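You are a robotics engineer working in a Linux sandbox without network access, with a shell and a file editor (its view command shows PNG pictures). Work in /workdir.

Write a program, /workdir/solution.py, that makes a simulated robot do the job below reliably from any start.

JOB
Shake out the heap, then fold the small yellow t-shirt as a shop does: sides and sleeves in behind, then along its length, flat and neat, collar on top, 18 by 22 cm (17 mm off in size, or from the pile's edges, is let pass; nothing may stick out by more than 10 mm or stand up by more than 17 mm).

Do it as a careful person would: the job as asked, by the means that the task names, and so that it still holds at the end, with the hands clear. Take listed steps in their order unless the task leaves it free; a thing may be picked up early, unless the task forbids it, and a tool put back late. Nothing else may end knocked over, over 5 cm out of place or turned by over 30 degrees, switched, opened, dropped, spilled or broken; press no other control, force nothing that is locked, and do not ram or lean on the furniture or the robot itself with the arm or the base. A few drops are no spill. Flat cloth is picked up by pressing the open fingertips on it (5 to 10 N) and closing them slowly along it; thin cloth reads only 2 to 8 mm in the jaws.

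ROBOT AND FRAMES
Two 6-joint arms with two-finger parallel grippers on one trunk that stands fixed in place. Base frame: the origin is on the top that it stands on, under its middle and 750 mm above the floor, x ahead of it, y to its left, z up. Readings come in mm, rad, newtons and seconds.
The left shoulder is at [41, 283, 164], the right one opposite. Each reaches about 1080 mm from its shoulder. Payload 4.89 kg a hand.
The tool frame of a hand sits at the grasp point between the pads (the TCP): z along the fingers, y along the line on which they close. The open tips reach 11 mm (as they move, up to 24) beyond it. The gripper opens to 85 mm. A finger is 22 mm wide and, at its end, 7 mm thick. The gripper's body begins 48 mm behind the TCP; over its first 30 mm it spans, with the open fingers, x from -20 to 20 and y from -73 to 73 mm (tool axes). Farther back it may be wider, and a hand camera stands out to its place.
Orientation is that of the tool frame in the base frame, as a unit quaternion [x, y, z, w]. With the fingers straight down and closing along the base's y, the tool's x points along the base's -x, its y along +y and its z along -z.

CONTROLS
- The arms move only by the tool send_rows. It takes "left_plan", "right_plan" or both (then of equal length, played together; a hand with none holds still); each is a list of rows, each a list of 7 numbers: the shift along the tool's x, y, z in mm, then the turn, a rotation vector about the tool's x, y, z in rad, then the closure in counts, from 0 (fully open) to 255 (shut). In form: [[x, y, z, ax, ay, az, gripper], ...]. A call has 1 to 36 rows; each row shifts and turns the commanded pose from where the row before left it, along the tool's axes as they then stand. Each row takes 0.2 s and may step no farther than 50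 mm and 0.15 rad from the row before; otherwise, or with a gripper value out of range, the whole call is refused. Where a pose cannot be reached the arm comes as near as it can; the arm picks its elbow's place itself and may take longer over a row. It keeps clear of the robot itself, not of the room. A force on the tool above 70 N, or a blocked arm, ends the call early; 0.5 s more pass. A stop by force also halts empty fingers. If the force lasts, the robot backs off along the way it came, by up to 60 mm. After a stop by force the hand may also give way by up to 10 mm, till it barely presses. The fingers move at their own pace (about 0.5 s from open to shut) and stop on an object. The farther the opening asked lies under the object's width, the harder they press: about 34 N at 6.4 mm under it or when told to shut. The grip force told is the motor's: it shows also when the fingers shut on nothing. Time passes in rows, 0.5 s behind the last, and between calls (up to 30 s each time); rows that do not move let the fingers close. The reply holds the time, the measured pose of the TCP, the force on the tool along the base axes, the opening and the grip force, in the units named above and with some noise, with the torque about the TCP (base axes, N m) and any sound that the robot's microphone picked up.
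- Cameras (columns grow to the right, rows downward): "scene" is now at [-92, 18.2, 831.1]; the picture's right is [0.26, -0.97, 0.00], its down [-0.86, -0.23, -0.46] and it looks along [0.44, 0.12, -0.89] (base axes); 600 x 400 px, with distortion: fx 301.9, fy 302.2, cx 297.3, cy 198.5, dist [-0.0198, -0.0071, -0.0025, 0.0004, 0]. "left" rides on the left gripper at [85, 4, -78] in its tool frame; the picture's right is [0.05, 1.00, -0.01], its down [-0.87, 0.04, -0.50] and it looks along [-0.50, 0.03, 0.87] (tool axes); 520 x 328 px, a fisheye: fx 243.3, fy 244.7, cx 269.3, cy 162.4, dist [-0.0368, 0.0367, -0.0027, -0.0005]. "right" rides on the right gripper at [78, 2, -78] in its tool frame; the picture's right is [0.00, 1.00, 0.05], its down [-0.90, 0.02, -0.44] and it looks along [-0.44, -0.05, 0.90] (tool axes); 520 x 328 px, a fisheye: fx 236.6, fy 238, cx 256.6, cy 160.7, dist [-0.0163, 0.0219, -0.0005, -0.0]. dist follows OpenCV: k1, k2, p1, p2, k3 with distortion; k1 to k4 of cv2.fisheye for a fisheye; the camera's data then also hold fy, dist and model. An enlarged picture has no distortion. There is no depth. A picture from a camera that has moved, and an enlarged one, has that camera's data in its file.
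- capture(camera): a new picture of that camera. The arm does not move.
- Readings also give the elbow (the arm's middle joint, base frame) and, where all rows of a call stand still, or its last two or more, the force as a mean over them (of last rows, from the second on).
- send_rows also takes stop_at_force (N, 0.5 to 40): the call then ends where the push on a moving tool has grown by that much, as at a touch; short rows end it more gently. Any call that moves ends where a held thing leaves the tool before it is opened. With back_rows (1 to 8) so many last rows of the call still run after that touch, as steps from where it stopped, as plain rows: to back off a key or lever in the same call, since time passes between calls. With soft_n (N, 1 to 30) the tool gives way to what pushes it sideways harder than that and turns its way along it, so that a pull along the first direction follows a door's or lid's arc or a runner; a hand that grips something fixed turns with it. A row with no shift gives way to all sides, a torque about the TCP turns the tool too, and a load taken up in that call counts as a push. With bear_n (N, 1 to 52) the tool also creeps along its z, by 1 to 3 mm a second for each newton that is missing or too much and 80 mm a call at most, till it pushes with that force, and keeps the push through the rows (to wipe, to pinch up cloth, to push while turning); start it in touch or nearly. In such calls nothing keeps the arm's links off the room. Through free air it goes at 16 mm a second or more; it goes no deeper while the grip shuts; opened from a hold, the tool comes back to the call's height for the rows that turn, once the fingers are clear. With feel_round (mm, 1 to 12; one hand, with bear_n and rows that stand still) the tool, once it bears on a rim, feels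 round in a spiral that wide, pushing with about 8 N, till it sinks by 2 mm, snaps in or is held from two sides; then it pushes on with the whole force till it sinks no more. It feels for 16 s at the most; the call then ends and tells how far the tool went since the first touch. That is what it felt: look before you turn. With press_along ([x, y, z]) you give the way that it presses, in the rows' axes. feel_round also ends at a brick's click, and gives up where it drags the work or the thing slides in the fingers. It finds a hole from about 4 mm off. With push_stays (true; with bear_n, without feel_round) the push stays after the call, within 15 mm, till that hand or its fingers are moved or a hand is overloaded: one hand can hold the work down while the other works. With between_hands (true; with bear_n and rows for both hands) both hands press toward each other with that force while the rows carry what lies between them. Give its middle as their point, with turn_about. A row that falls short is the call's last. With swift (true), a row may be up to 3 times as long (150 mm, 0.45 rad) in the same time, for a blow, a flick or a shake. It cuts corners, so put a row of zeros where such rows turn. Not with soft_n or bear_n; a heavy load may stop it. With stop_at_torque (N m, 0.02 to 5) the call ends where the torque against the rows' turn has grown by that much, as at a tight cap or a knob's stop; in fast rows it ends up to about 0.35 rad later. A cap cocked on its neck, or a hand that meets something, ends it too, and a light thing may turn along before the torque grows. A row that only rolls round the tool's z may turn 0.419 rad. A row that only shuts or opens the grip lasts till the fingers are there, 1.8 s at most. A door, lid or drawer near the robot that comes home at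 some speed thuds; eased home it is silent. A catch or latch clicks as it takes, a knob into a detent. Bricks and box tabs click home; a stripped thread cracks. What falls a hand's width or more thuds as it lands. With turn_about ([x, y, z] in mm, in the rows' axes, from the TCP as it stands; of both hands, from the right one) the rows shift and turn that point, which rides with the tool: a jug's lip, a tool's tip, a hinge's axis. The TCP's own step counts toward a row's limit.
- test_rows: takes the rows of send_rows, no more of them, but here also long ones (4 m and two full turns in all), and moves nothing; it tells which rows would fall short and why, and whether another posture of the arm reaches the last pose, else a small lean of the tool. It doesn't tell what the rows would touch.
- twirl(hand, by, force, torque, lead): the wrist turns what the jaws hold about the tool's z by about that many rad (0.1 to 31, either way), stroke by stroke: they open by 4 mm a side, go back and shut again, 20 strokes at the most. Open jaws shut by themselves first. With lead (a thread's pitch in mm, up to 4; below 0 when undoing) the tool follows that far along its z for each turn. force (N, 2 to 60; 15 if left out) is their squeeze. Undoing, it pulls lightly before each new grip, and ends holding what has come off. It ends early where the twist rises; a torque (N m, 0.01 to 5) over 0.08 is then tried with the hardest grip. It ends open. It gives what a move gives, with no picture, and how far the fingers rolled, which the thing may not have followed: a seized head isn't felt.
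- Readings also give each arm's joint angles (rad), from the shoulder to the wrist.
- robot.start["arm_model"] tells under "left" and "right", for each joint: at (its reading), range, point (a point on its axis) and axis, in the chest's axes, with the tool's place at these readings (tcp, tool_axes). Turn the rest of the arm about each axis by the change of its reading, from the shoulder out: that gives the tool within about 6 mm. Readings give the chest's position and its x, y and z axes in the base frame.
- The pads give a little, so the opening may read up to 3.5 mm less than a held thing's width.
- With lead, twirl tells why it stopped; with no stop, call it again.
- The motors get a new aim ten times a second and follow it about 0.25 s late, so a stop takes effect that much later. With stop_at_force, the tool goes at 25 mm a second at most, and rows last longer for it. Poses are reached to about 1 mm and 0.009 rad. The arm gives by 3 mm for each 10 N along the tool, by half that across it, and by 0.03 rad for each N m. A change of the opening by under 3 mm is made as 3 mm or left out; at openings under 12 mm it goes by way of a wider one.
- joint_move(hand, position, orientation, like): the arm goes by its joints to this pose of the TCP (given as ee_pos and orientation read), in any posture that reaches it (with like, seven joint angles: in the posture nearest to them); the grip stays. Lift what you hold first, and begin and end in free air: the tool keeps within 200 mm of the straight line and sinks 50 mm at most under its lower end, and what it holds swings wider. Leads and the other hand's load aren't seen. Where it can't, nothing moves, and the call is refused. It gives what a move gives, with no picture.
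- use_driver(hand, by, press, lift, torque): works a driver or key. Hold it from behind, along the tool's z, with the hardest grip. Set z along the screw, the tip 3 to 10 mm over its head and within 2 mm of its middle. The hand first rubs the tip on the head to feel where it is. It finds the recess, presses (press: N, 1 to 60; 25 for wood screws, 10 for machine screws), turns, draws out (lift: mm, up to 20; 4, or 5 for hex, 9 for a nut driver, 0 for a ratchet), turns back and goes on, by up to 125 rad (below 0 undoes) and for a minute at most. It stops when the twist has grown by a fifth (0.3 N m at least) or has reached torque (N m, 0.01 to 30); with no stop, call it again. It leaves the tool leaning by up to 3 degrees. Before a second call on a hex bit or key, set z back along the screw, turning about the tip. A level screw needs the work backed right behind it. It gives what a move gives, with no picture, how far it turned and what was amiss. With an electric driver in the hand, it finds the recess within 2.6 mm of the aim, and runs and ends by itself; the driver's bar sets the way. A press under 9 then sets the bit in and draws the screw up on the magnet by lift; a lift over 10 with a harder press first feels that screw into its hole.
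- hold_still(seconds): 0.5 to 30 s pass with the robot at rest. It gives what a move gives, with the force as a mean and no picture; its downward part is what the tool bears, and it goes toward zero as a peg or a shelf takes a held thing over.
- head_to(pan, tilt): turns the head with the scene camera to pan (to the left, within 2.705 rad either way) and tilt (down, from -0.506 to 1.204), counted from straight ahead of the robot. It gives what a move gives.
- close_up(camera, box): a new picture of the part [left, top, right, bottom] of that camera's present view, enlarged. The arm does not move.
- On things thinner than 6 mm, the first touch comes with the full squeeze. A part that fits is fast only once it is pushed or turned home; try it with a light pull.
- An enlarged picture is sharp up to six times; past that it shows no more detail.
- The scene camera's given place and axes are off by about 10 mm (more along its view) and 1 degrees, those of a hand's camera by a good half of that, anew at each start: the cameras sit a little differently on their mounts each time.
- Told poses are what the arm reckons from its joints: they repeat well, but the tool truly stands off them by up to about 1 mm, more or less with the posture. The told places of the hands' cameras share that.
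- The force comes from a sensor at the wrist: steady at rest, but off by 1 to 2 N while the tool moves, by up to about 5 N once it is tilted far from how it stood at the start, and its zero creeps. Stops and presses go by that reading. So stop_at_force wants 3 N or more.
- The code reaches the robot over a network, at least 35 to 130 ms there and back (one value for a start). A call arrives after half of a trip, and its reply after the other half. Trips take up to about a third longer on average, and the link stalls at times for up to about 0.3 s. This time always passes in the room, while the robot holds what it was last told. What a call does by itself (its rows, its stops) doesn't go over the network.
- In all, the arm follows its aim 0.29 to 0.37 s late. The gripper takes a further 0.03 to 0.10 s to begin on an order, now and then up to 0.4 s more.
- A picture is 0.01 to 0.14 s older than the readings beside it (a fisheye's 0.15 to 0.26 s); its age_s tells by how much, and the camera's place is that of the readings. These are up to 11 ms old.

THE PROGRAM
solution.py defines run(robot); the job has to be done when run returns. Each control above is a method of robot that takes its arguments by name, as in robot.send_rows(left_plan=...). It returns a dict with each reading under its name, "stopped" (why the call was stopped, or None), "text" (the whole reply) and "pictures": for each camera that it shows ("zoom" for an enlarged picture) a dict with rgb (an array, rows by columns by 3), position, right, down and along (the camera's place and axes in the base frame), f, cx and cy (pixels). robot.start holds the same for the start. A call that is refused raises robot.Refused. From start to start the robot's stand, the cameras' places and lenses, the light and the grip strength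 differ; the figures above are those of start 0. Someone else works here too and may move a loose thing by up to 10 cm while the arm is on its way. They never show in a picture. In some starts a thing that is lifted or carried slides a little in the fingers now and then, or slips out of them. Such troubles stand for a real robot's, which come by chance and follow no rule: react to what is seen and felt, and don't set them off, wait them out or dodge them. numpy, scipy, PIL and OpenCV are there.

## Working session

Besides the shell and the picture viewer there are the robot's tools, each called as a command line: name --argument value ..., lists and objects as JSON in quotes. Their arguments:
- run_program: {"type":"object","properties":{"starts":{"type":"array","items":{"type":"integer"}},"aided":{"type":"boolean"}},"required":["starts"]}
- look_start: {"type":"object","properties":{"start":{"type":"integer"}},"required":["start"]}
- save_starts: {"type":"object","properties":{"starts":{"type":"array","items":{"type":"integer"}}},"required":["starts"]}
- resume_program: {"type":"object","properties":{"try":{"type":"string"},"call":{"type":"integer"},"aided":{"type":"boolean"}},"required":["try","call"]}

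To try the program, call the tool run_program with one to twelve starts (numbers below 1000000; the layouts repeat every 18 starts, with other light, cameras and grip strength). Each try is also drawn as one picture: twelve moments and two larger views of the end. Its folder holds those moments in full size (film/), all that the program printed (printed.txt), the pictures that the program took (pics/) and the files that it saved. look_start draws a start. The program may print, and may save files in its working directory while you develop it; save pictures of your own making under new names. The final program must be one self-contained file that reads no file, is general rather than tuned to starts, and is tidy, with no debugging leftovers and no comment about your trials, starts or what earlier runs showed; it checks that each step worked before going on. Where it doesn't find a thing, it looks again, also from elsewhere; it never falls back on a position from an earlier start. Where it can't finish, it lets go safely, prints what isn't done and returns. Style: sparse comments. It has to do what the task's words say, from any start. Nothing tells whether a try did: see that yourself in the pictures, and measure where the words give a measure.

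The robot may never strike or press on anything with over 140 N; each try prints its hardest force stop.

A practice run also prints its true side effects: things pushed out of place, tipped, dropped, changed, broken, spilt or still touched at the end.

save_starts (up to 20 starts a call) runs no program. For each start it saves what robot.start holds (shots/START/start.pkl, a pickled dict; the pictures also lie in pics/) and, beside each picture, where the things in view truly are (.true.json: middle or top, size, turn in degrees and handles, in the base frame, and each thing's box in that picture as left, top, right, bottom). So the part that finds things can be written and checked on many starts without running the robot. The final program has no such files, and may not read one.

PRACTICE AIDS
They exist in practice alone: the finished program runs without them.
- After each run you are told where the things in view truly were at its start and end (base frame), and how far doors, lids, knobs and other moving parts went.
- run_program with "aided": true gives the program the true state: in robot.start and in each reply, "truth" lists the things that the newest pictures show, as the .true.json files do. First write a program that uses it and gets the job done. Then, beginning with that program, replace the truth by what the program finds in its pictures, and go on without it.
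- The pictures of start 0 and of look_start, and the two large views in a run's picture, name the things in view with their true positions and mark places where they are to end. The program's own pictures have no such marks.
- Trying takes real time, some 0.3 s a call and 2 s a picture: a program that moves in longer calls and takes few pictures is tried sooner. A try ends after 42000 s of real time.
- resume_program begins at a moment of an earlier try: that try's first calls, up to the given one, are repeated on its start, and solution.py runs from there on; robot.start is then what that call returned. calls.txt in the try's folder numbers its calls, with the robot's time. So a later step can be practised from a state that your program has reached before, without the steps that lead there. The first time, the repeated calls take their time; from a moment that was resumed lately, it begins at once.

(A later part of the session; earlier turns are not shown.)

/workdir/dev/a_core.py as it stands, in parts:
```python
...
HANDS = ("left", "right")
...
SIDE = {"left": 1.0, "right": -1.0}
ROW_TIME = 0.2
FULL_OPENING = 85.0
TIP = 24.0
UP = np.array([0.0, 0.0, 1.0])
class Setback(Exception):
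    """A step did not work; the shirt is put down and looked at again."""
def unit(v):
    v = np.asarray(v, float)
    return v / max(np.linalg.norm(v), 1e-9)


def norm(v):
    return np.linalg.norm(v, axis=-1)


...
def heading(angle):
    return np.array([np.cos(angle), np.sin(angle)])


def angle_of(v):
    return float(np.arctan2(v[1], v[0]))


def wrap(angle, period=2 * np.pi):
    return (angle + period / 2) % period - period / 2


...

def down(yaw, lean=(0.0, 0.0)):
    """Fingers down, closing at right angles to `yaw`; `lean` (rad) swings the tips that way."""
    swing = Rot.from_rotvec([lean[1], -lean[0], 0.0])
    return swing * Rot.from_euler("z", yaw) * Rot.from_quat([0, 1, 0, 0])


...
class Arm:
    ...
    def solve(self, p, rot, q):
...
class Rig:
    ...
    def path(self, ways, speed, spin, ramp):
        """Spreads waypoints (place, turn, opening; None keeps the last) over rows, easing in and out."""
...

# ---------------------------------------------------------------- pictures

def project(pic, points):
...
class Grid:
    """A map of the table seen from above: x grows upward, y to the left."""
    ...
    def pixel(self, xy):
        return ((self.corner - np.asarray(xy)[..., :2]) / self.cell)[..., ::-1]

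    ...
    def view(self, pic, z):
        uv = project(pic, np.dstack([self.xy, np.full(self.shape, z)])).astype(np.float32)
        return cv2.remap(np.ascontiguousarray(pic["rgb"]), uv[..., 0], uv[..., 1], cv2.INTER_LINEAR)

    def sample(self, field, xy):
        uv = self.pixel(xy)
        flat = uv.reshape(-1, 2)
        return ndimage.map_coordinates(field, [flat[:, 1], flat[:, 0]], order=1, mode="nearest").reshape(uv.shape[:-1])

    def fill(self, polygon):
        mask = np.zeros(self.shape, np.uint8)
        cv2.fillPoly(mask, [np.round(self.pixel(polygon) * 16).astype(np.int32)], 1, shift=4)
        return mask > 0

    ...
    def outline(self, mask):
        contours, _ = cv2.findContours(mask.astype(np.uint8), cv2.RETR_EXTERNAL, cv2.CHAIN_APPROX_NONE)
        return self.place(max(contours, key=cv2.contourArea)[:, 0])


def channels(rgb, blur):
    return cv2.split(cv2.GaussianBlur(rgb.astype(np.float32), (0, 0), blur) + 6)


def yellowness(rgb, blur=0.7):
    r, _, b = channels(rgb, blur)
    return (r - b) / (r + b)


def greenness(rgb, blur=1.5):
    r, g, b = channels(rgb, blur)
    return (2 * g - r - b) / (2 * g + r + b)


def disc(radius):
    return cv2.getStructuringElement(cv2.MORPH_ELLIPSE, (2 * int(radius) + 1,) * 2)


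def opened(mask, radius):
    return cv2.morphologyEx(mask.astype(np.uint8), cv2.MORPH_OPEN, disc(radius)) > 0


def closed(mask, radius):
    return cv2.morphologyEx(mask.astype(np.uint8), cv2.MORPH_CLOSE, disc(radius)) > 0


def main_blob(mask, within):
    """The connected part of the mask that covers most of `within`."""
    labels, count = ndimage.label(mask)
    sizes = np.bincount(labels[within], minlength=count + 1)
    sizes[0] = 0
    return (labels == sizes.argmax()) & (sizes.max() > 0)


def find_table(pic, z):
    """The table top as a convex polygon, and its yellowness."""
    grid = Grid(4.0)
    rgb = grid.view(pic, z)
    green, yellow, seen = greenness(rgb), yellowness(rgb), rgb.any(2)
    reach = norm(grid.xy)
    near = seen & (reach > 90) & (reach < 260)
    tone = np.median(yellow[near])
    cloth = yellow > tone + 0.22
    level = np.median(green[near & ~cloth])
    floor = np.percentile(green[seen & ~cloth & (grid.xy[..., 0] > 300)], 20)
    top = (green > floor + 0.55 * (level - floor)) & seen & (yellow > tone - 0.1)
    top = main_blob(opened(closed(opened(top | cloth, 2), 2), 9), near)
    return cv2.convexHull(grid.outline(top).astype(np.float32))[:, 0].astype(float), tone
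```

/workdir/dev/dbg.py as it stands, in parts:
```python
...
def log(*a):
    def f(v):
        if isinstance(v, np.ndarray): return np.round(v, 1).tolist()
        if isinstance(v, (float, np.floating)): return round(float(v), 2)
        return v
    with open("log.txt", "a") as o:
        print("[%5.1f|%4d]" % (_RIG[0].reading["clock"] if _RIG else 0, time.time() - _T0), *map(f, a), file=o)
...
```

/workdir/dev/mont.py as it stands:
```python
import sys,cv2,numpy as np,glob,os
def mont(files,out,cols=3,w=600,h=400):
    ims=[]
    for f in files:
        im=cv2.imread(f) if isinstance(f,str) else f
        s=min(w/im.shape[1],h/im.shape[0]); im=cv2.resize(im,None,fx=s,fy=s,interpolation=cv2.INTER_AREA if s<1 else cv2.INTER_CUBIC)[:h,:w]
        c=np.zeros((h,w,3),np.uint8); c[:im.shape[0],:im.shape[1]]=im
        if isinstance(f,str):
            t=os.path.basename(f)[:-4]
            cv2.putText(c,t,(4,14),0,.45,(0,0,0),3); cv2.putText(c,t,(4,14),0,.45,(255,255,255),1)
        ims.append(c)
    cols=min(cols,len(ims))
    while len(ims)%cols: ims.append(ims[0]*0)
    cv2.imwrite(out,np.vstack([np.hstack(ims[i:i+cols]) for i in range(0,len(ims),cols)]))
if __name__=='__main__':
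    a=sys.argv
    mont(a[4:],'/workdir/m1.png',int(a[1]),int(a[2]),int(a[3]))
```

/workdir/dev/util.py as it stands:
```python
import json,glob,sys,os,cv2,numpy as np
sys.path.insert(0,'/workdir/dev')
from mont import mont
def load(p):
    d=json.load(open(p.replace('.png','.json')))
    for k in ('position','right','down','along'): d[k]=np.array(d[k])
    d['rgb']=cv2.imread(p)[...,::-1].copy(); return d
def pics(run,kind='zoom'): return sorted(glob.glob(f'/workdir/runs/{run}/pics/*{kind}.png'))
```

View /workdir/m1.png

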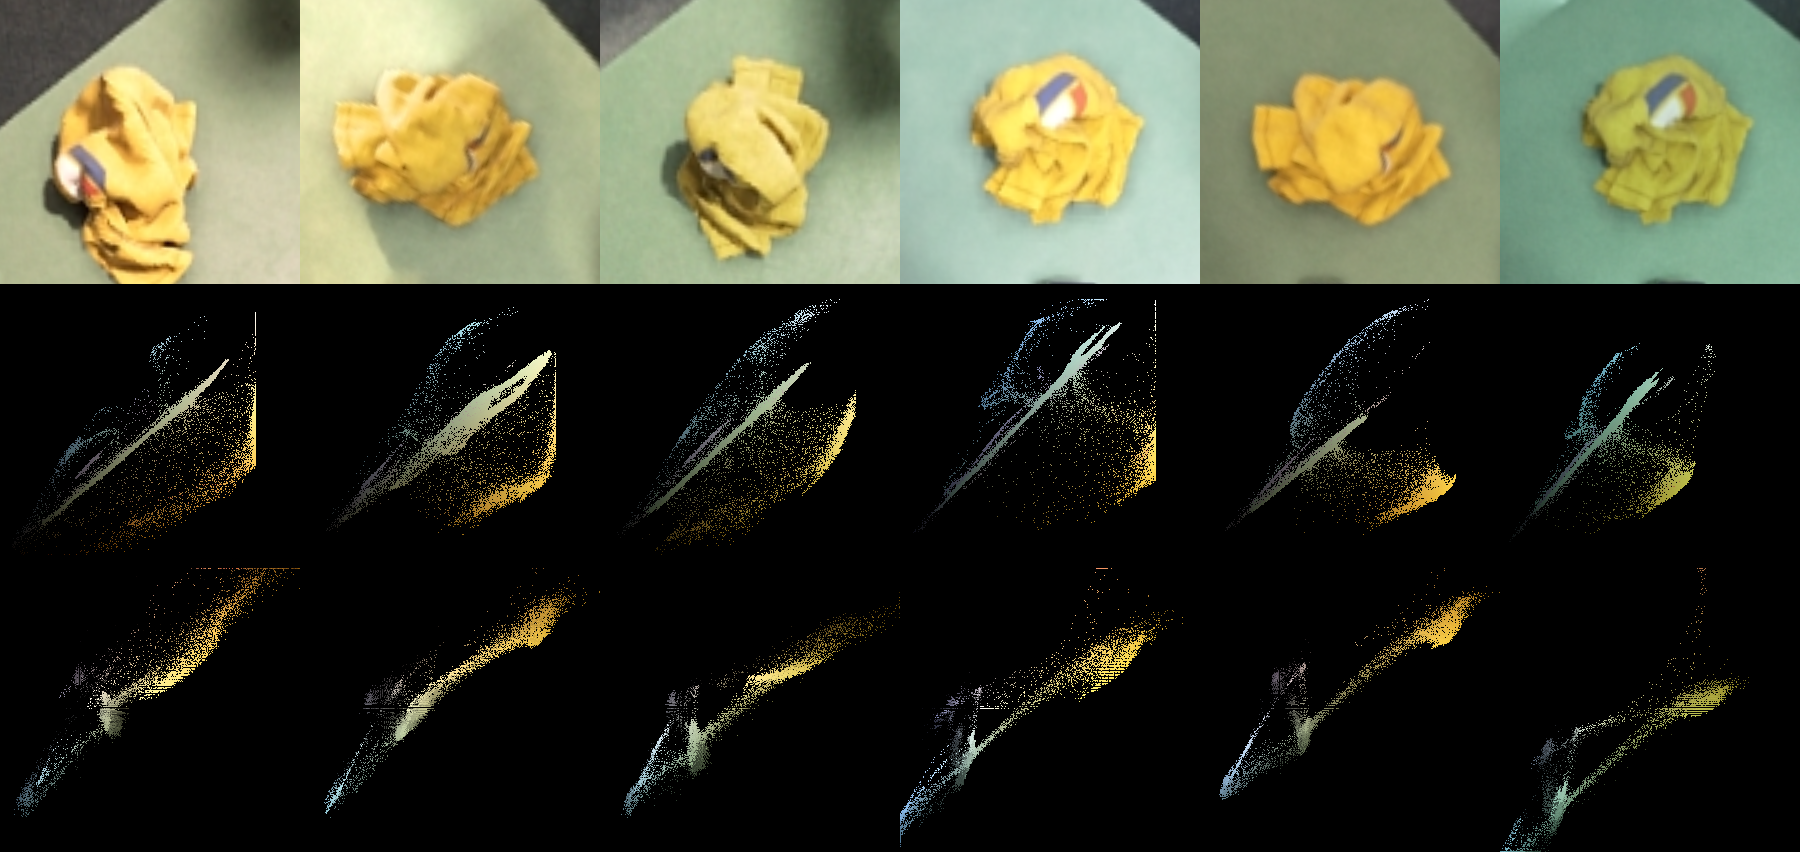

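```bash
cd /workdir && python3 - <<'E'
s=open('dev/a_core.py').read()
open('dev/old_core.py','w').write(s)
head=s[:s.index('def down(')]
pics=s[s.index('# ---------------------------------------------------------------- pictures'):]
arms='''def spaced(polygon, step):
    """Points at even steps round a closed polygon."""
    ring = np.vstack([polygon, polygon[:1]])
    run = np.r_[0, np.cumsum(norm(np.diff(ring, axis=0)))]
    marks = np.linspace(0, run[-1], max(int(run[-1] / step), 8), endpoint=False)
    return np.stack([np.interp(marks, run, column) for column in ring.T], 1)


# ---------------------------------------------------------------- arms

YAW, LEAN, OPENING, SECONDS = 3, slice(4, 6), 6, 7
MAST = np.linspace([10.0, 0.0, 0.0], [-40.0, 0.0, 850.0], 18)
MAST_RADIUS = 50.0


def pose(xy, z, yaw, lean=(0.0, 0.0), opening=0.0, seconds=0.0):
    """Fingertips at (xy, z), closing at right angles to `yaw`.

    `lean` (rad) points the fingers that way from straight down; `seconds` is the least time to get there.
    """
    return np.array([xy[0], xy[1], z, yaw, lean[0], lean[1], opening, seconds], float)


def moved(old, by=(0.0, 0.0), up=0.0, opening=None, seconds=0.0):
    return pose(old[:2] + by, old[2] + up, old[YAW], old[LEAN], old[OPENING] if opening is None else opening, seconds)


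def tool_frames(poses):
    """TCP places and turns of an array of poses."""
    swing = Rot.from_rotvec(np.stack([poses[:, 5], -poses[:, 4], np.zeros(len(poses))], 1))
    turns = swing * Rot.from_rotvec(poses[:, YAW, None] * UP) * Rot.from_quat([0, 1, 0, 0])
    return poses[:, :3] - turns.apply(TIP * UP), turns


class Arm:
    """Joint angles and a hull of spheres for the elbow-up posture."""

    UPPER, FORE, ASIDE, WRIST, HAND = 425.0, 392.0, 134.0, 100.0, 242.0
    HAND_SPHERES = np.array([(0, 0, -265, 46), (0, 0, -210, 44), (0, 0, -160, 42), (0, 0, -110, 42),
                             (0, 42, -65, 26), (0, -42, -65, 26), (0, 0, -25, 28), (0, 0, 8, 18),
                             (82, 0, -88, 28), (58, 0, -112, 20)], float)

    def __init__(self, hand, model, chest):
        self.side = SIDE[hand]
        self.base = np.array(model["point"][0]) + chest
        self.range = np.array(model["range"])[[0, 1, 3, 6]]

    def bearing(self, xy):
        reach = np.asarray(xy)[..., :2] - self.base[:2]
        aside = np.arcsin(np.minimum(self.ASIDE / norm(reach), 1))
        return np.arctan2(reach[..., 1], reach[..., 0]) + self.side * aside

    def posture(self, poses):
        """Gives the least room (rad) to any joint's end, and the spheres' middles and radii."""
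        tcp, turns = tool_frames(poses)
        axes = turns.as_matrix()
        wrist = tcp - self.HAND * axes[:, :, 2]
        bearing = self.bearing(wrist)
        out = np.stack([np.cos(bearing), np.sin(bearing), 0 * bearing], 1)
        across = np.cross(UP, out)
        link = np.cross(axes[:, :, 2], across)
        square = norm(link)
        link /= square[:, None]
        knuckle = wrist - self.WRIST * link
        r, h = ((knuckle - self.base) * out).sum(1), knuckle[:, 2] - self.base[2]
        bend = np.arccos(np.clip((r * r + h * h - self.UPPER ** 2 - self.FORE ** 2) / (2 * self.UPPER * self.FORE), -1, 1))
        lift = np.arctan2(r, h) - np.arctan2(self.FORE * np.sin(bend), self.UPPER + self.FORE * np.cos(bend))
        roll = np.arctan2((np.cross(axes[:, :, 2], link) * axes[:, :, 0]).sum(1), -(link * axes[:, :, 0]).sum(1))
        roll = poses[:, YAW] - bearing + wrap(roll - poses[:, YAW] + bearing)
        angles = np.stack([bearing, lift, bend, roll], 1)
        room = min((angles - self.range[:, 0]).min(), (self.range[:, 1] - angles).min(),
                   bend.min() - 0.35, square.min() - 0.4, (r.min() - 60) / 300)

        inward = -self.side * across
        shoulder = self.base + self.ASIDE * inward
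        elbow = shoulder + self.UPPER * (np.sin(lift)[:, None] * out + np.cos(lift)[:, None] * UP)
        links = [(self.base + 0 * inward, shoulder + 15 * inward, 3, 62), (shoulder, elbow, 8, 54),
                 (elbow + 15 * inward, elbow - self.ASIDE * inward, 3, 62),
                 (elbow - self.ASIDE * inward, knuckle - self.ASIDE * inward, 8, 48),
                 (knuckle - self.ASIDE * inward, knuckle, 3, 48), (knuckle - 20 * link, wrist, 3, 46)]
        middles = [a + s * (b - a) for a, b, count, _ in links for s in np.linspace(0, 1, count)]
        middles += [tcp + axes @ sphere[:3] for sphere in self.HAND_SPHERES]
        radii = [radius for _, _, count, radius in links for _ in range(count)] + list(self.HAND_SPHERES[:, 3])
        return room, np.stack(middles, 1), np.array(radii)


def gap(middles_a, radii_a, middles_b, radii_b):
    squares = ((middles_a ** 2).sum(-1)[:, :, None] + (middles_b ** 2).sum(-1)[:, None]
               - 2 * middles_a @ middles_b.transpose(0, 2, 1))
    return (np.sqrt(np.maximum(squares.min(0), 0)) - radii_a[:, None] - radii_b).min()


class Rig:
    """Moves the hands along ways: for each hand, an equally long list of poses."""

    def __init__(self, robot):
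        self.robot = robot
        self.reading = robot.start
        chest = np.array(robot.start["chest position"])
        self.arm = {h: Arm(h, robot.start["arm_model"][h], chest) for h in HANDS}
        self.pose = {h: self.measured(h) for h in HANDS}

    def measured(self, hand):
        turn = Rot.from_quat(self.reading[hand + "_orientation"])
        along = turn.apply(UP)
        tip = self.reading[hand + "_ee_pos"] + TIP * along
        lean = unit(along[:2]) * np.arccos(np.clip(-along[2], -1, 1))
        yaw = angle_of((Rot.from_rotvec([-lean[1], lean[0], 0]) * turn).apply([-1, 0, 0]))
        joints = self.reading[hand + "_joint angles"]
        wound = SIDE[hand] * (joints[6] - joints[0])
        return pose(tip, tip[2], wound + wrap(yaw - wound), lean, min(self.width(hand), FULL_OPENING))

    def force(self, hand):
        return np.array(self.reading[hand + "_ft_force"], float)

    def width(self, hand):
        return self.reading[hand + "_width"]

    def room(self, ways, start=None):
        """How far (about mm) the ways keep from joint ends and from the robot itself; under 0 they can't be gone."""
        start = start or self.pose
        count = len(next(iter(ways.values())))
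        steps = np.linspace(0, count, 3 * count + 1)[1:]
        hulls, least = [], np.inf
        for h in HANDS:
            keys = np.array([start[h], *ways.get(h, [start[h]] * count)])
            poses = np.stack([np.interp(steps, np.arange(count + 1), column) for column in keys.T], 1)
            joint_room, middles, radii = self.arm[h].posture(poses)
            hand = len(Arm.HAND_SPHERES)
            least = min(least, 300 * (joint_room - 0.05),
                        gap(middles, radii, MAST[None], np.full(len(MAST), MAST_RADIUS)) - 15,
                        gap(middles[:, -hand:], radii[-hand:], middles[:, :11], radii[:11]) - 15)
            if least < 0:
                return least
            hulls += [middles, radii]
        return min(least, gap(*hulls) - 15)

    def rows(self, hand, poses):
        poses = np.array([self.pose[hand], *poses])
        tcp, turns = tool_frames(poses)
        back = turns[:-1].inv()
        closure = np.clip(np.round(255 * (1 - poses[1:, OPENING] / FULL_OPENING)), 0, 255)
        return np.column_stack([back.apply(np.diff(tcp, axis=0)), (back * turns[1:]).as_rotvec(), closure]).tolist()

    def play(self, paths, **options):
        """Sends one pose a row; tells why the call was stopped, if it was."""
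        for first in range(0, len(next(iter(paths.values()))), MOST_ROWS):
            part = {h: path[first:first + MOST_ROWS] for h, path in paths.items()}
            self.reading = self.robot.send_rows(**{h + "_plan": self.rows(h, p) for h, p in part.items()}, **options)
            stopped = self.reading["stopped"]
            for h, poses in part.items():
                aim, got = moved(poses[-1]), self.measured(h)
                astray = norm(got[:3] - aim[:3]) > 12 or abs(wrap(got[YAW] - aim[YAW])) > 0.1
                if astray and "bear_n" not in options:
                    stopped = stopped or f"the {h} hand fell short of its aim"
                self.pose[h] = aim
            if stopped or "bear_n" in options:
                for h in part:
                    self.pose[h] = moved(self.measured(h), opening=self.pose[h][OPENING])
            if stopped:
                return stopped
        return None

    def go(self, ways, speed=240.0, spin=1.8, ramp=0.3, **options):
        """Spreads the ways over rows, easing in and out."""
        keys = {h: np.array([self.pose[h], *way]) for h, way in ways.items()}
        spans = 1e-3
        for k in keys.values():
            d = np.diff(k, axis=0)
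            for seconds in (norm(d[:, :3]) / speed, norm(d[:, 3:6]) / spin, k[1:, SECONDS]):
                spans = np.maximum(spans, seconds)
        marks = np.r_[0, np.cumsum(spans)]
        count = int(np.ceil((marks[-1] + min(ramp, marks[-1])) / ROW_TIME - 1e-6))
        middle = (np.arange(count) + 0.5) * ROW_TIME
        pace = np.minimum(1, np.minimum(middle, middle[::-1]) / max(ramp, 1e-3))
        times = np.cumsum(pace) / pace.sum() * marks[-1]
        paths = {h: np.stack([np.interp(times, marks, column) for column in k.T], 1) for h, k in keys.items()}
        rows = np.vstack([self.rows(h, path) for h, path in paths.items()])
        if norm(rows[:, :3]).max() > 49.5 or norm(rows[:, 3:6]).max() > 0.148:
            options["swift"] = True
        stopped = self.play(paths, **options)
        if stopped and not ("stop_at_force" in options and "force" in stopped):
            raise Setback(stopped)
        return stopped


'''
head=head.replace("ROW_TIME = 0.2\n","ROW_TIME = 0.2\nMOST_ROWS = 36\n")
pics=pics.replace('''def yellowness(rgb, blur=0.7):
    r, _, b = channels(rgb, blur)
    return (r - b) / (r + b)
''','''def yellowness(rgb, blur=0.7):
    r, _, b = (c + 60 * np.clip((c - 206) / 55, 0, 1) ** 3 for c in channels(rgb, blur))  # undoes the glare
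    return (r - b) / (r + b)
''').replace("cloth = yellow > tone + 0.22","cloth = yellow > tone + 0.16")
pics+='''

def local_mean(values, mask, sigma):
    weight = cv2.GaussianBlur(mask.astype(np.float32), (0, 0), sigma)
    total = cv2.GaussianBlur((values * mask).astype(np.float32), (0, 0), sigma)
    return (total + 1e-3 * values[mask].mean()) / (weight + 1e-3)


def find_cloth(rgb, tone, within):
    """The yellow thing that covers most of `within`, its edge set halfway between cloth and table."""
    yellow = yellowness(rgb)
    rough = main_blob(closed(opened((yellow > tone + 0.16) & (rgb[..., 0] > 25), 1), 2), within)
    core = cv2.erode(rough.astype(np.uint8), disc(2)) > 0
    if core.sum() < 50:
        return np.zeros_like(rough)
    near = cv2.dilate(rough.astype(np.uint8), disc(3)) > 0
    bare = ~near & (np.abs(yellow - tone) < 0.16) & rgb.any(2)
    r, _, b = channels(rgb, 0.5)
    excess = r - b * local_mean(r / b, bare, 6)
    fine = core | (near & (excess > 0.5 * local_mean(excess, core, 3)))
    return ndimage.binary_fill_holes(main_blob(opened(fine, 1), core))


def find_print(rgb, cloth, least):
    """The pixels of the chest print: a patch within the cloth that is not yellow."""
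    inner = cv2.erode(cloth.astype(np.uint8), disc(2)) > 0
    if not inner.any():
        return inner
    r, g, b = channels(rgb, 0.7)
    blue, red = np.log(b / g), np.log(r / g)
    blue, red = blue - np.median(blue[inner]), red - np.median(red[inner])
    patch = opened(inner & ((blue > 0.55) | ((red > 0.3) & (blue > 0.2))), 1)
    patch = main_blob(closed(patch, 4), inner)
    coloured = patch & (((red > 0.3) & (blue > 0.2)) | (b > 1.05 * g))
    return patch & (coloured.sum() >= least)


def fingertip_offset(pic, tcp, turn):
    """By how many pixels the shut fingertips show off the place where they should."""
    def block(x, y, z):
        corners = [(i * x, j * y, k) for i in (-1, 1) for j in (-1, 1) for k in z]
        return cv2.convexHull(np.round((project(pic, tcp + turn.apply(corners)) - tip + half) * 16).astype(np.int32))

    tip = project(pic, tcp + turn.apply(TIP * UP))
    scale = pic["f"] / norm(tcp - pic["position"])
    half = int(32 * scale)
    pads, backs = np.zeros((2, 2 * half + 1, 2 * half + 1), np.uint8)
    cv2.fillConvexPoly(pads, block(11, 7, (-14, TIP)), 1, shift=4)
    cv2.fillConvexPoly(backs, block(7.5, 14.5, (-40, 18)), 1, shift=4)
    shape = pads | backs
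    rim = cv2.dilate(shape, disc(6 * scale)) - shape
    pattern = (shape / shape.sum() - rim / rim.sum()).astype(np.float32)
    green = greenness(pic["rgb"], 0.8)
    r, g, b = channels(pic["rgb"], 0.8)
    v, u = np.indices(green.shape)
    around = np.hypot(u - tip[0], v - tip[1]) < 70 * scale
    table = np.percentile(green[around], 70)
    steel = np.percentile(green[around], 8)
    grey = np.clip((table - green) / (table - steel), 0, 1).astype(np.float32)
    match = np.where(around, cv2.filter2D(grey, -1, pattern), -1)
    row, column = np.unravel_index(match.argmax(), match.shape)
    return np.array([column, row]) - tip, match.max()
'''
open('dev/a_core.py','w').write(head+arms+pics)
E
cat > dev/b_shirt.py <<'E'


# ---------------------------------------------------------------- the shirt's outline

# Half of the flat pattern in mm: across from the middle, and up from the hem.
HALF = np.array([(146, 0), (148, 120), (150, 242), (186, 228), (236, 308), (130, 372), (49, 416)], float)
PATTERN = np.vstack([HALF, [(0, 402)], HALF[::-1] * (-1, 1), [(0, 0)]])
HEM, WAIST, ARMPIT, CUFF_LOW, CUFF_TOP, SHOULDER, NECK = range(7)
NAPE = 7
PATTERN_MIDDLE = np.array([0.0, 215.0])
PRINT_AT = np.array([0.0, 250.0])
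STEP = 8.0


def vertex(part, side):
    return part if side > 0 else 2 * NAPE - part


def turned(points, angle):
    c, s = np.cos(angle), np.sin(angle)
    return points @ np.array([[c, s], [-s, c]])


def area_of(polygon):
    return cv2.contourArea(polygon.astype(np.float32), True)


def normals_of(ring, span=1):
    along = np.roll(ring, -span, 0) - np.roll(ring, span, 0)
    return along[:, ::-1] * (1, -1) / np.maximum(norm(along), 1e-9)[:, None]


def edge_weights():
    """Rows that mix the pattern's vertices into evenly spaced points of its edge."""
    run = np.r_[0, np.cumsum(norm(np.roll(PATTERN, -1, 0) - PATTERN))]
    marks = np.arange(STEP / 2, run[-1], STEP)
    return np.stack([np.interp(marks, run, np.r_[column, column[0]]) for column in np.eye(len(PATTERN))], 1)


def stiffness():
    """Inverse covariance of the vertices' shifts: the body warps smoothly, the sleeves more freely."""
    apart = norm(PATTERN[:, None] - PATTERN)
    cuff = (np.abs(PATTERN[:, 0]) > 170).astype(float)
    spread = (30 ** 2 * np.exp(-(apart / 450) ** 2) + 7 ** 2 * np.exp(-(apart / 130) ** 2)
              + 14 ** 2 * np.outer(cuff, cuff) * (apart < 150) + np.diag(4 ** 2 + 9 ** 2 * cuff))
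    return np.kron(np.linalg.inv(spread), np.eye(2))


EDGE = edge_weights()
STIFFNESS = stiffness()


class Sight:
    """The shirt as it lies in one picture."""

    def __init__(self, grid, rgb, mask):
        self.grid, self.rgb, self.mask = grid, rgb, mask
        self.depth = grid.depth(mask)
        ring = ndimage.gaussian_filter1d(grid.outline(mask), 1.0, axis=0, mode="wrap")
        ring = spaced(ring if area_of(ring) > 0 else ring[::-1], STEP / 2)
        self.normals = normals_of(ring, 2)
        self.ring = ring + self.normals * grid.cell / 2
        self.middle = grid.xy[mask].mean(0)
        self.cover = mask.sum() * grid.cell ** 2 / area_of(PATTERN)
        patch = find_print(rgb, mask, 120 / grid.cell ** 2)
        self.print = grid.xy[patch].mean(0) if patch.any() else None

    def inside(self, points):
        return self.grid.sample(self.depth, points)

    def nearest(self, point, depth):
        """The closest place that lies so deep within the outline."""
        places = self.grid.xy[self.depth >= min(depth, self.depth.max())]
        return places[norm(places - point).argmin()]

    def creases(self):
        """Long straight stretches of the outline, as (point, inward normal)."""
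        found = []
        for angle in np.radians(np.arange(0, 360, 2)):
            out = heading(angle)
            reach = self.ring @ out
            on = (reach > reach.max() - 22) & (self.normals @ out > 0.9)
            if on.sum() * STEP / 2 > 90:
                level = np.median(reach[on])
                found.append((np.exp(-((reach[on] - level) / 6) ** 2).sum(), angle, level))
        kept = []
        for _, angle, level in sorted(found, reverse=True):
            if all(abs(wrap(angle - other)) > 0.4 for other, _ in kept):
                kept.append((angle, level))
        return [(heading(angle) * (level + 3), -heading(angle)) for angle, level in kept[:4]]


def mirrored(points, vectors, crease):
    """Folds what lies beyond the crease back over it."""
    if crease is None:
        return points, vectors, np.zeros(points.shape[:-1], bool)
    origin, inward = crease
    depth = (points - origin) @ inward
    over = depth < 0
    return (points - 2 * (depth * over)[..., None] * inward,
            vectors - 2 * ((vectors @ inward) * over)[..., None] * inward, over)


class Fit:
    """The pattern, flat or folded once, bent to match an outline."""

    def __init__(self, sight, place, angle, crease):
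        self.sight, self.crease = sight, crease
        self.rigid = turned(PATTERN - PATTERN_MIDDLE, angle) + place
        self.flat = self.rigid.copy()
        ring, normals = sight.ring[::2], sight.normals[::2]
        on_crease = np.zeros(len(ring), bool)
        if crease is not None:
            on_crease = ((ring - crease[0]) @ crease[1] < 16) & (normals @ crease[1] < -0.75)
        seen = np.hstack([ring, 22 * normals])
        for slack in (30, 22, 16, 12, 10):
            self.bend(seen[~on_crease], slack)
        points, outward, _ = self.edge()
        marks = np.hstack([points, 22 * outward])
        misses = cKDTree(marks).query(seen)[0]
        polygon = self.flat.astype(np.float32)
        for i in np.flatnonzero(on_crease):
            misses[i] = min(misses[i], 4 + max(0, -cv2.pointPolygonTest(polygon, tuple(ring[i]), True)))
        shift = (self.flat - self.rigid).ravel()
        self.matched = cKDTree(seen).query(marks)[0] < 14
        self.misfit = (STEP * (1 - np.exp(-(misses / 15) ** 2)).sum()
                       + STEP * np.clip((-sight.inside(points) - 4) / 12, 0, 2).sum() + 4 * shift @ STIFFNESS @ shift)
        if sight.print is not None:
            expected = mirrored(turned(PRINT_AT - PATTERN_MIDDLE, angle) + place, np.zeros(2), crease)[0]
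            self.misfit += 3 * np.clip(norm(expected - sight.print) - 35, 0, 100)

    def edge(self):
        points = EDGE @ self.flat
        return mirrored(points, normals_of(points), self.crease)

    def bend(self, seen, slack):
        points, outward, _ = self.edge()
        apart, index = cKDTree(np.hstack([points, 22 * outward])).query(seen)
        errors = ((seen[:, :2] - points[index]) * outward[index]).sum(1)
        weights = np.exp(-(apart / (1.5 * slack)) ** 2)
        depth = self.sight.inside(points)
        off = np.flatnonzero(depth < -3)
        index, errors = np.r_[index, off], np.r_[errors, depth[off]]
        weights = np.r_[weights, np.exp(-(depth[off] / (2.5 * slack)) ** 2)] / 8 ** 2
        J = (EDGE[index][:, :, None] * normals_of(EDGE @ self.flat)[index][:, None]).reshape(len(index), -1)
        shift = (self.flat - self.rigid).ravel()
        step = np.linalg.solve((J.T * weights) @ J + STIFFNESS, (J.T * weights) @ errors - STIFFNESS @ shift)
        self.flat = self.flat + step.reshape(-1, 2)

    def point(self, part, side):
        return mirrored(self.flat[vertex(part, side)], np.zeros(2), self.crease)[0]

    def edge_at(self, spot):
        """Place and outward normal of the edge nearest to a spot of the pattern."""
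        points, outward, _ = self.edge()
        i = norm(EDGE @ PATTERN - spot).argmin()
        return points[i], outward[i]

    def shows(self, spot, radius):
        """The share of the pattern's edge round that spot which is seen in the outline."""
        return self.matched[norm(EDGE @ PATTERN - spot) < radius].mean()

    def single(self, spot):
        """Whether no other part of the shirt lies on or under the edge at that spot."""
        if self.crease is None:
            return True
        point = (EDGE @ self.flat)[norm(EDGE @ PATTERN - spot).argmin()]
        twin = point - 2 * ((point - self.crease[0]) @ self.crease[1]) * self.crease[1]
        near_crease = norm(twin - point) < 30
        return near_crease or cv2.pointPolygonTest(self.flat.astype(np.float32), tuple(twin), True) < -30


def rough_poses(sight, crease, count=6):
    """Promising (place, angle) of the pattern, by sliding its edge over the outline unfolded at the crease."""
    cell, bins, span, pad = 8.0, 24, 34, 36
    steps = np.arange(-span - pad, span + pad + 1) * cell
    places = sight.middle + np.stack(np.meshgrid(steps, steps, indexing="ij"), -1)
    usable = np.ones(len(sight.ring), bool)
    if crease is not None:
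        usable = ((sight.ring - crease[0]) @ crease[1] > 16) | (sight.normals @ crease[1] > -0.75)
    folded = mirrored(places, places, crease)[0]
    apart, index = cKDTree(sight.ring[usable]).query(folded, distance_upper_bound=50)
    facing = mirrored(places, np.vstack([sight.normals[usable], (0, 0)])[index], crease)[1]
    outside = np.clip((-sight.inside(folded) - 12) / 25, 0, 1.5)
    maps = [(np.exp(-(apart / 16) ** 2) * np.maximum(facing @ heading(2 * np.pi * b / bins), 0) ** 4
             - outside).astype(np.float32) for b in range(bins)]
    edge = (EDGE @ PATTERN - PATTERN_MIDDLE)[::2]
    angles = np.radians(np.arange(0, 360, 6))
    scores = np.zeros((len(angles), 2 * span + 1, 2 * span + 1), np.float32)
    for score, angle in zip(scores, angles):
        points = turned(edge, angle)
        outward = normals_of(points)
        which = np.round(np.arctan2(outward[:, 1], outward[:, 0]) * bins / (2 * np.pi)).astype(int) % bins
        for (i, j), b in zip(np.round(points / cell).astype(int) + pad, which):
            score += maps[b][i:i + 2 * span + 1, j:j + 2 * span + 1]
    peaks = np.argwhere(scores == ndimage.maximum_filter(scores, (5, 9, 9), mode=("wrap", "nearest", "nearest")))
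    peaks = peaks[np.argsort(-scores[tuple(peaks.T)])[:count]]
    return [(places[i + pad, j + pad], angles[a]) for a, i, j in peaks]


def best_fit(sight, creases):
    fits = [Fit(sight, place, angle, crease) for crease in creases for place, angle in rough_poses(sight, crease)]
    return min(fits, key=lambda fit: fit.misfit + 40 * (fit.crease is not None))
E
cat > dev/draw.py <<'E'

def draw(sight, fit=None, marks=(), text="", lines=()):
    g = sight.grid; K = 2
    im = cv2.resize(sight.rgb[..., ::-1], None, fx=K, fy=K, interpolation=cv2.INTER_CUBIC)
    px = lambda p: np.round((g.pixel(p) + 0.5) * K - 0.5).astype(np.int32)
    for p in px(sight.ring[::2]): cv2.circle(im, tuple(p.tolist()), 1, (255, 0, 0), -1)
    if fit is not None:
        pts, _, over = fit.edge()
        for p, m, o in zip(px(pts), fit.matched, over): cv2.circle(im, tuple(p.tolist()), 2, (0, 120, 0) if m else (255, 0, 255) if o else (0, 0, 255), -1)
        for part, name in ((HEM, "H"), (CUFF_TOP, "C"), (NECK, "N")):
            for s in (1, -1): cv2.putText(im, name, tuple(px(fit.point(part, s)).tolist()), 0, .7, (0, 0, 0), 2)
        text = "mis %.0f %s" % (fit.misfit, text)
    if sight.print is not None: cv2.circle(im, tuple(px(sight.print).tolist()), 14, (255, 255, 0), 2)
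    for m in marks: cv2.drawMarker(im, tuple(px(m).tolist()), (0, 0, 200), cv2.MARKER_TILTED_CROSS, 18, 3)
    for l in lines: cv2.polylines(im, [px(np.array(l))], True, (255, 255, 255), 1)
    c = px((sight.ring.min(0) + sight.ring.max(0)) / 2); R = int(290 * K / g.cell)
    im = cv2.copyMakeBorder(im, R, R, R, R, cv2.BORDER_CONSTANT)[c[1]:c[1] + 2 * R, c[0]:c[0] + 2 * R].copy()
    t = "cov %.2f %s" % (sight.cover, text)
    cv2.putText(im, t, (4, im.shape[0] - 10), 0, .7, (0, 0, 0), 4); cv2.putText(im, t, (4, im.shape[0] - 10), 0, .7, (255, 255, 255), 2)
    return im
E
cat > dev/t1.py <<'E'
import sys,time,pickle; sys.path.insert(0,'dev')
from util import *
exec(open('dev/a_core.py').read()+open('dev/b_shirt.py').read()+open('dev/draw.py').read())
ims=[]
for s in (0,2,3,9):
    poly,tone=find_table(load(pics(f'006_start{s}','scene')[1]),-4)
    g=Grid(2.,(-100,800),(-560,560))
    t=time.time(); rgb=g.view(load(pics(f'006_start{s}')[-1]),0)
    S=Sight(g,rgb,find_cloth(rgb,tone,g.fill(poly))); t1=time.time()
    f=best_fit(S,[None]+S.creases()); print(t1-t,time.time()-t1)
    ims.append(draw(S,f))
for s in (0,2,3,9):
    r=pickle.load(open(f'runs/006_start{s}/cal.pkl','rb')); row=[]
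    for h,p in zip(HANDS,pics(f'006_start{s}')):
        p=load(p); R=Rot.from_quat(r[h+'_orientation']); tcp=np.array(r[h+'_ee_pos'])
        off,m=fingertip_offset(p,tcp,R); print(off,m)
        c=project(p,tcp)+off; K=4
        im=cv2.warpAffine(p['rgb'][...,::-1].copy(),np.array([[K,0,120-K*c[0]],[0,K,150-K*c[1]]]),(240,480),flags=cv2.INTER_CUBIC)
        for x,y,z in ((11,7,(-14,24)),(7.5,14.5,(-40,18))):
            q=(project(p,tcp+R.apply([(i*x,j*y,k) for i in(-1,1) for j in (-1,1) for k in z]))+off-c)*K+[120,150]
            cv2.polylines(im,[cv2.convexHull(q.astype(np.int32))],True,(0,0,255),1)
        row.append(im)
    ims.append(np.hstack(row))
mont(ims,'m1.png',4,480,480)
E
python3 dev/t1.py
```

```text
0.06388497352600098 0.262007474899292
0.05975008010864258 0.25713682174682617
0.055710792541503906 0.2505612373352051
0.05162453651428223 0.2453925609588623
[11.40782462 -6.39893326] 0.6776505
[24.20523332 -3.41660621] 0.71349293
[ 9.11656317 -1.26781022] 0.7555344
[14.18164613  8.63747841] 0.6850065
[15.2871794   9.52649944] 0.6877657
[14.09425624 14.99492986] 0.7126222
[-25.3424398    3.69839988] 0.77631754
[-9.46146791 17.17155918] 0.7482963
```

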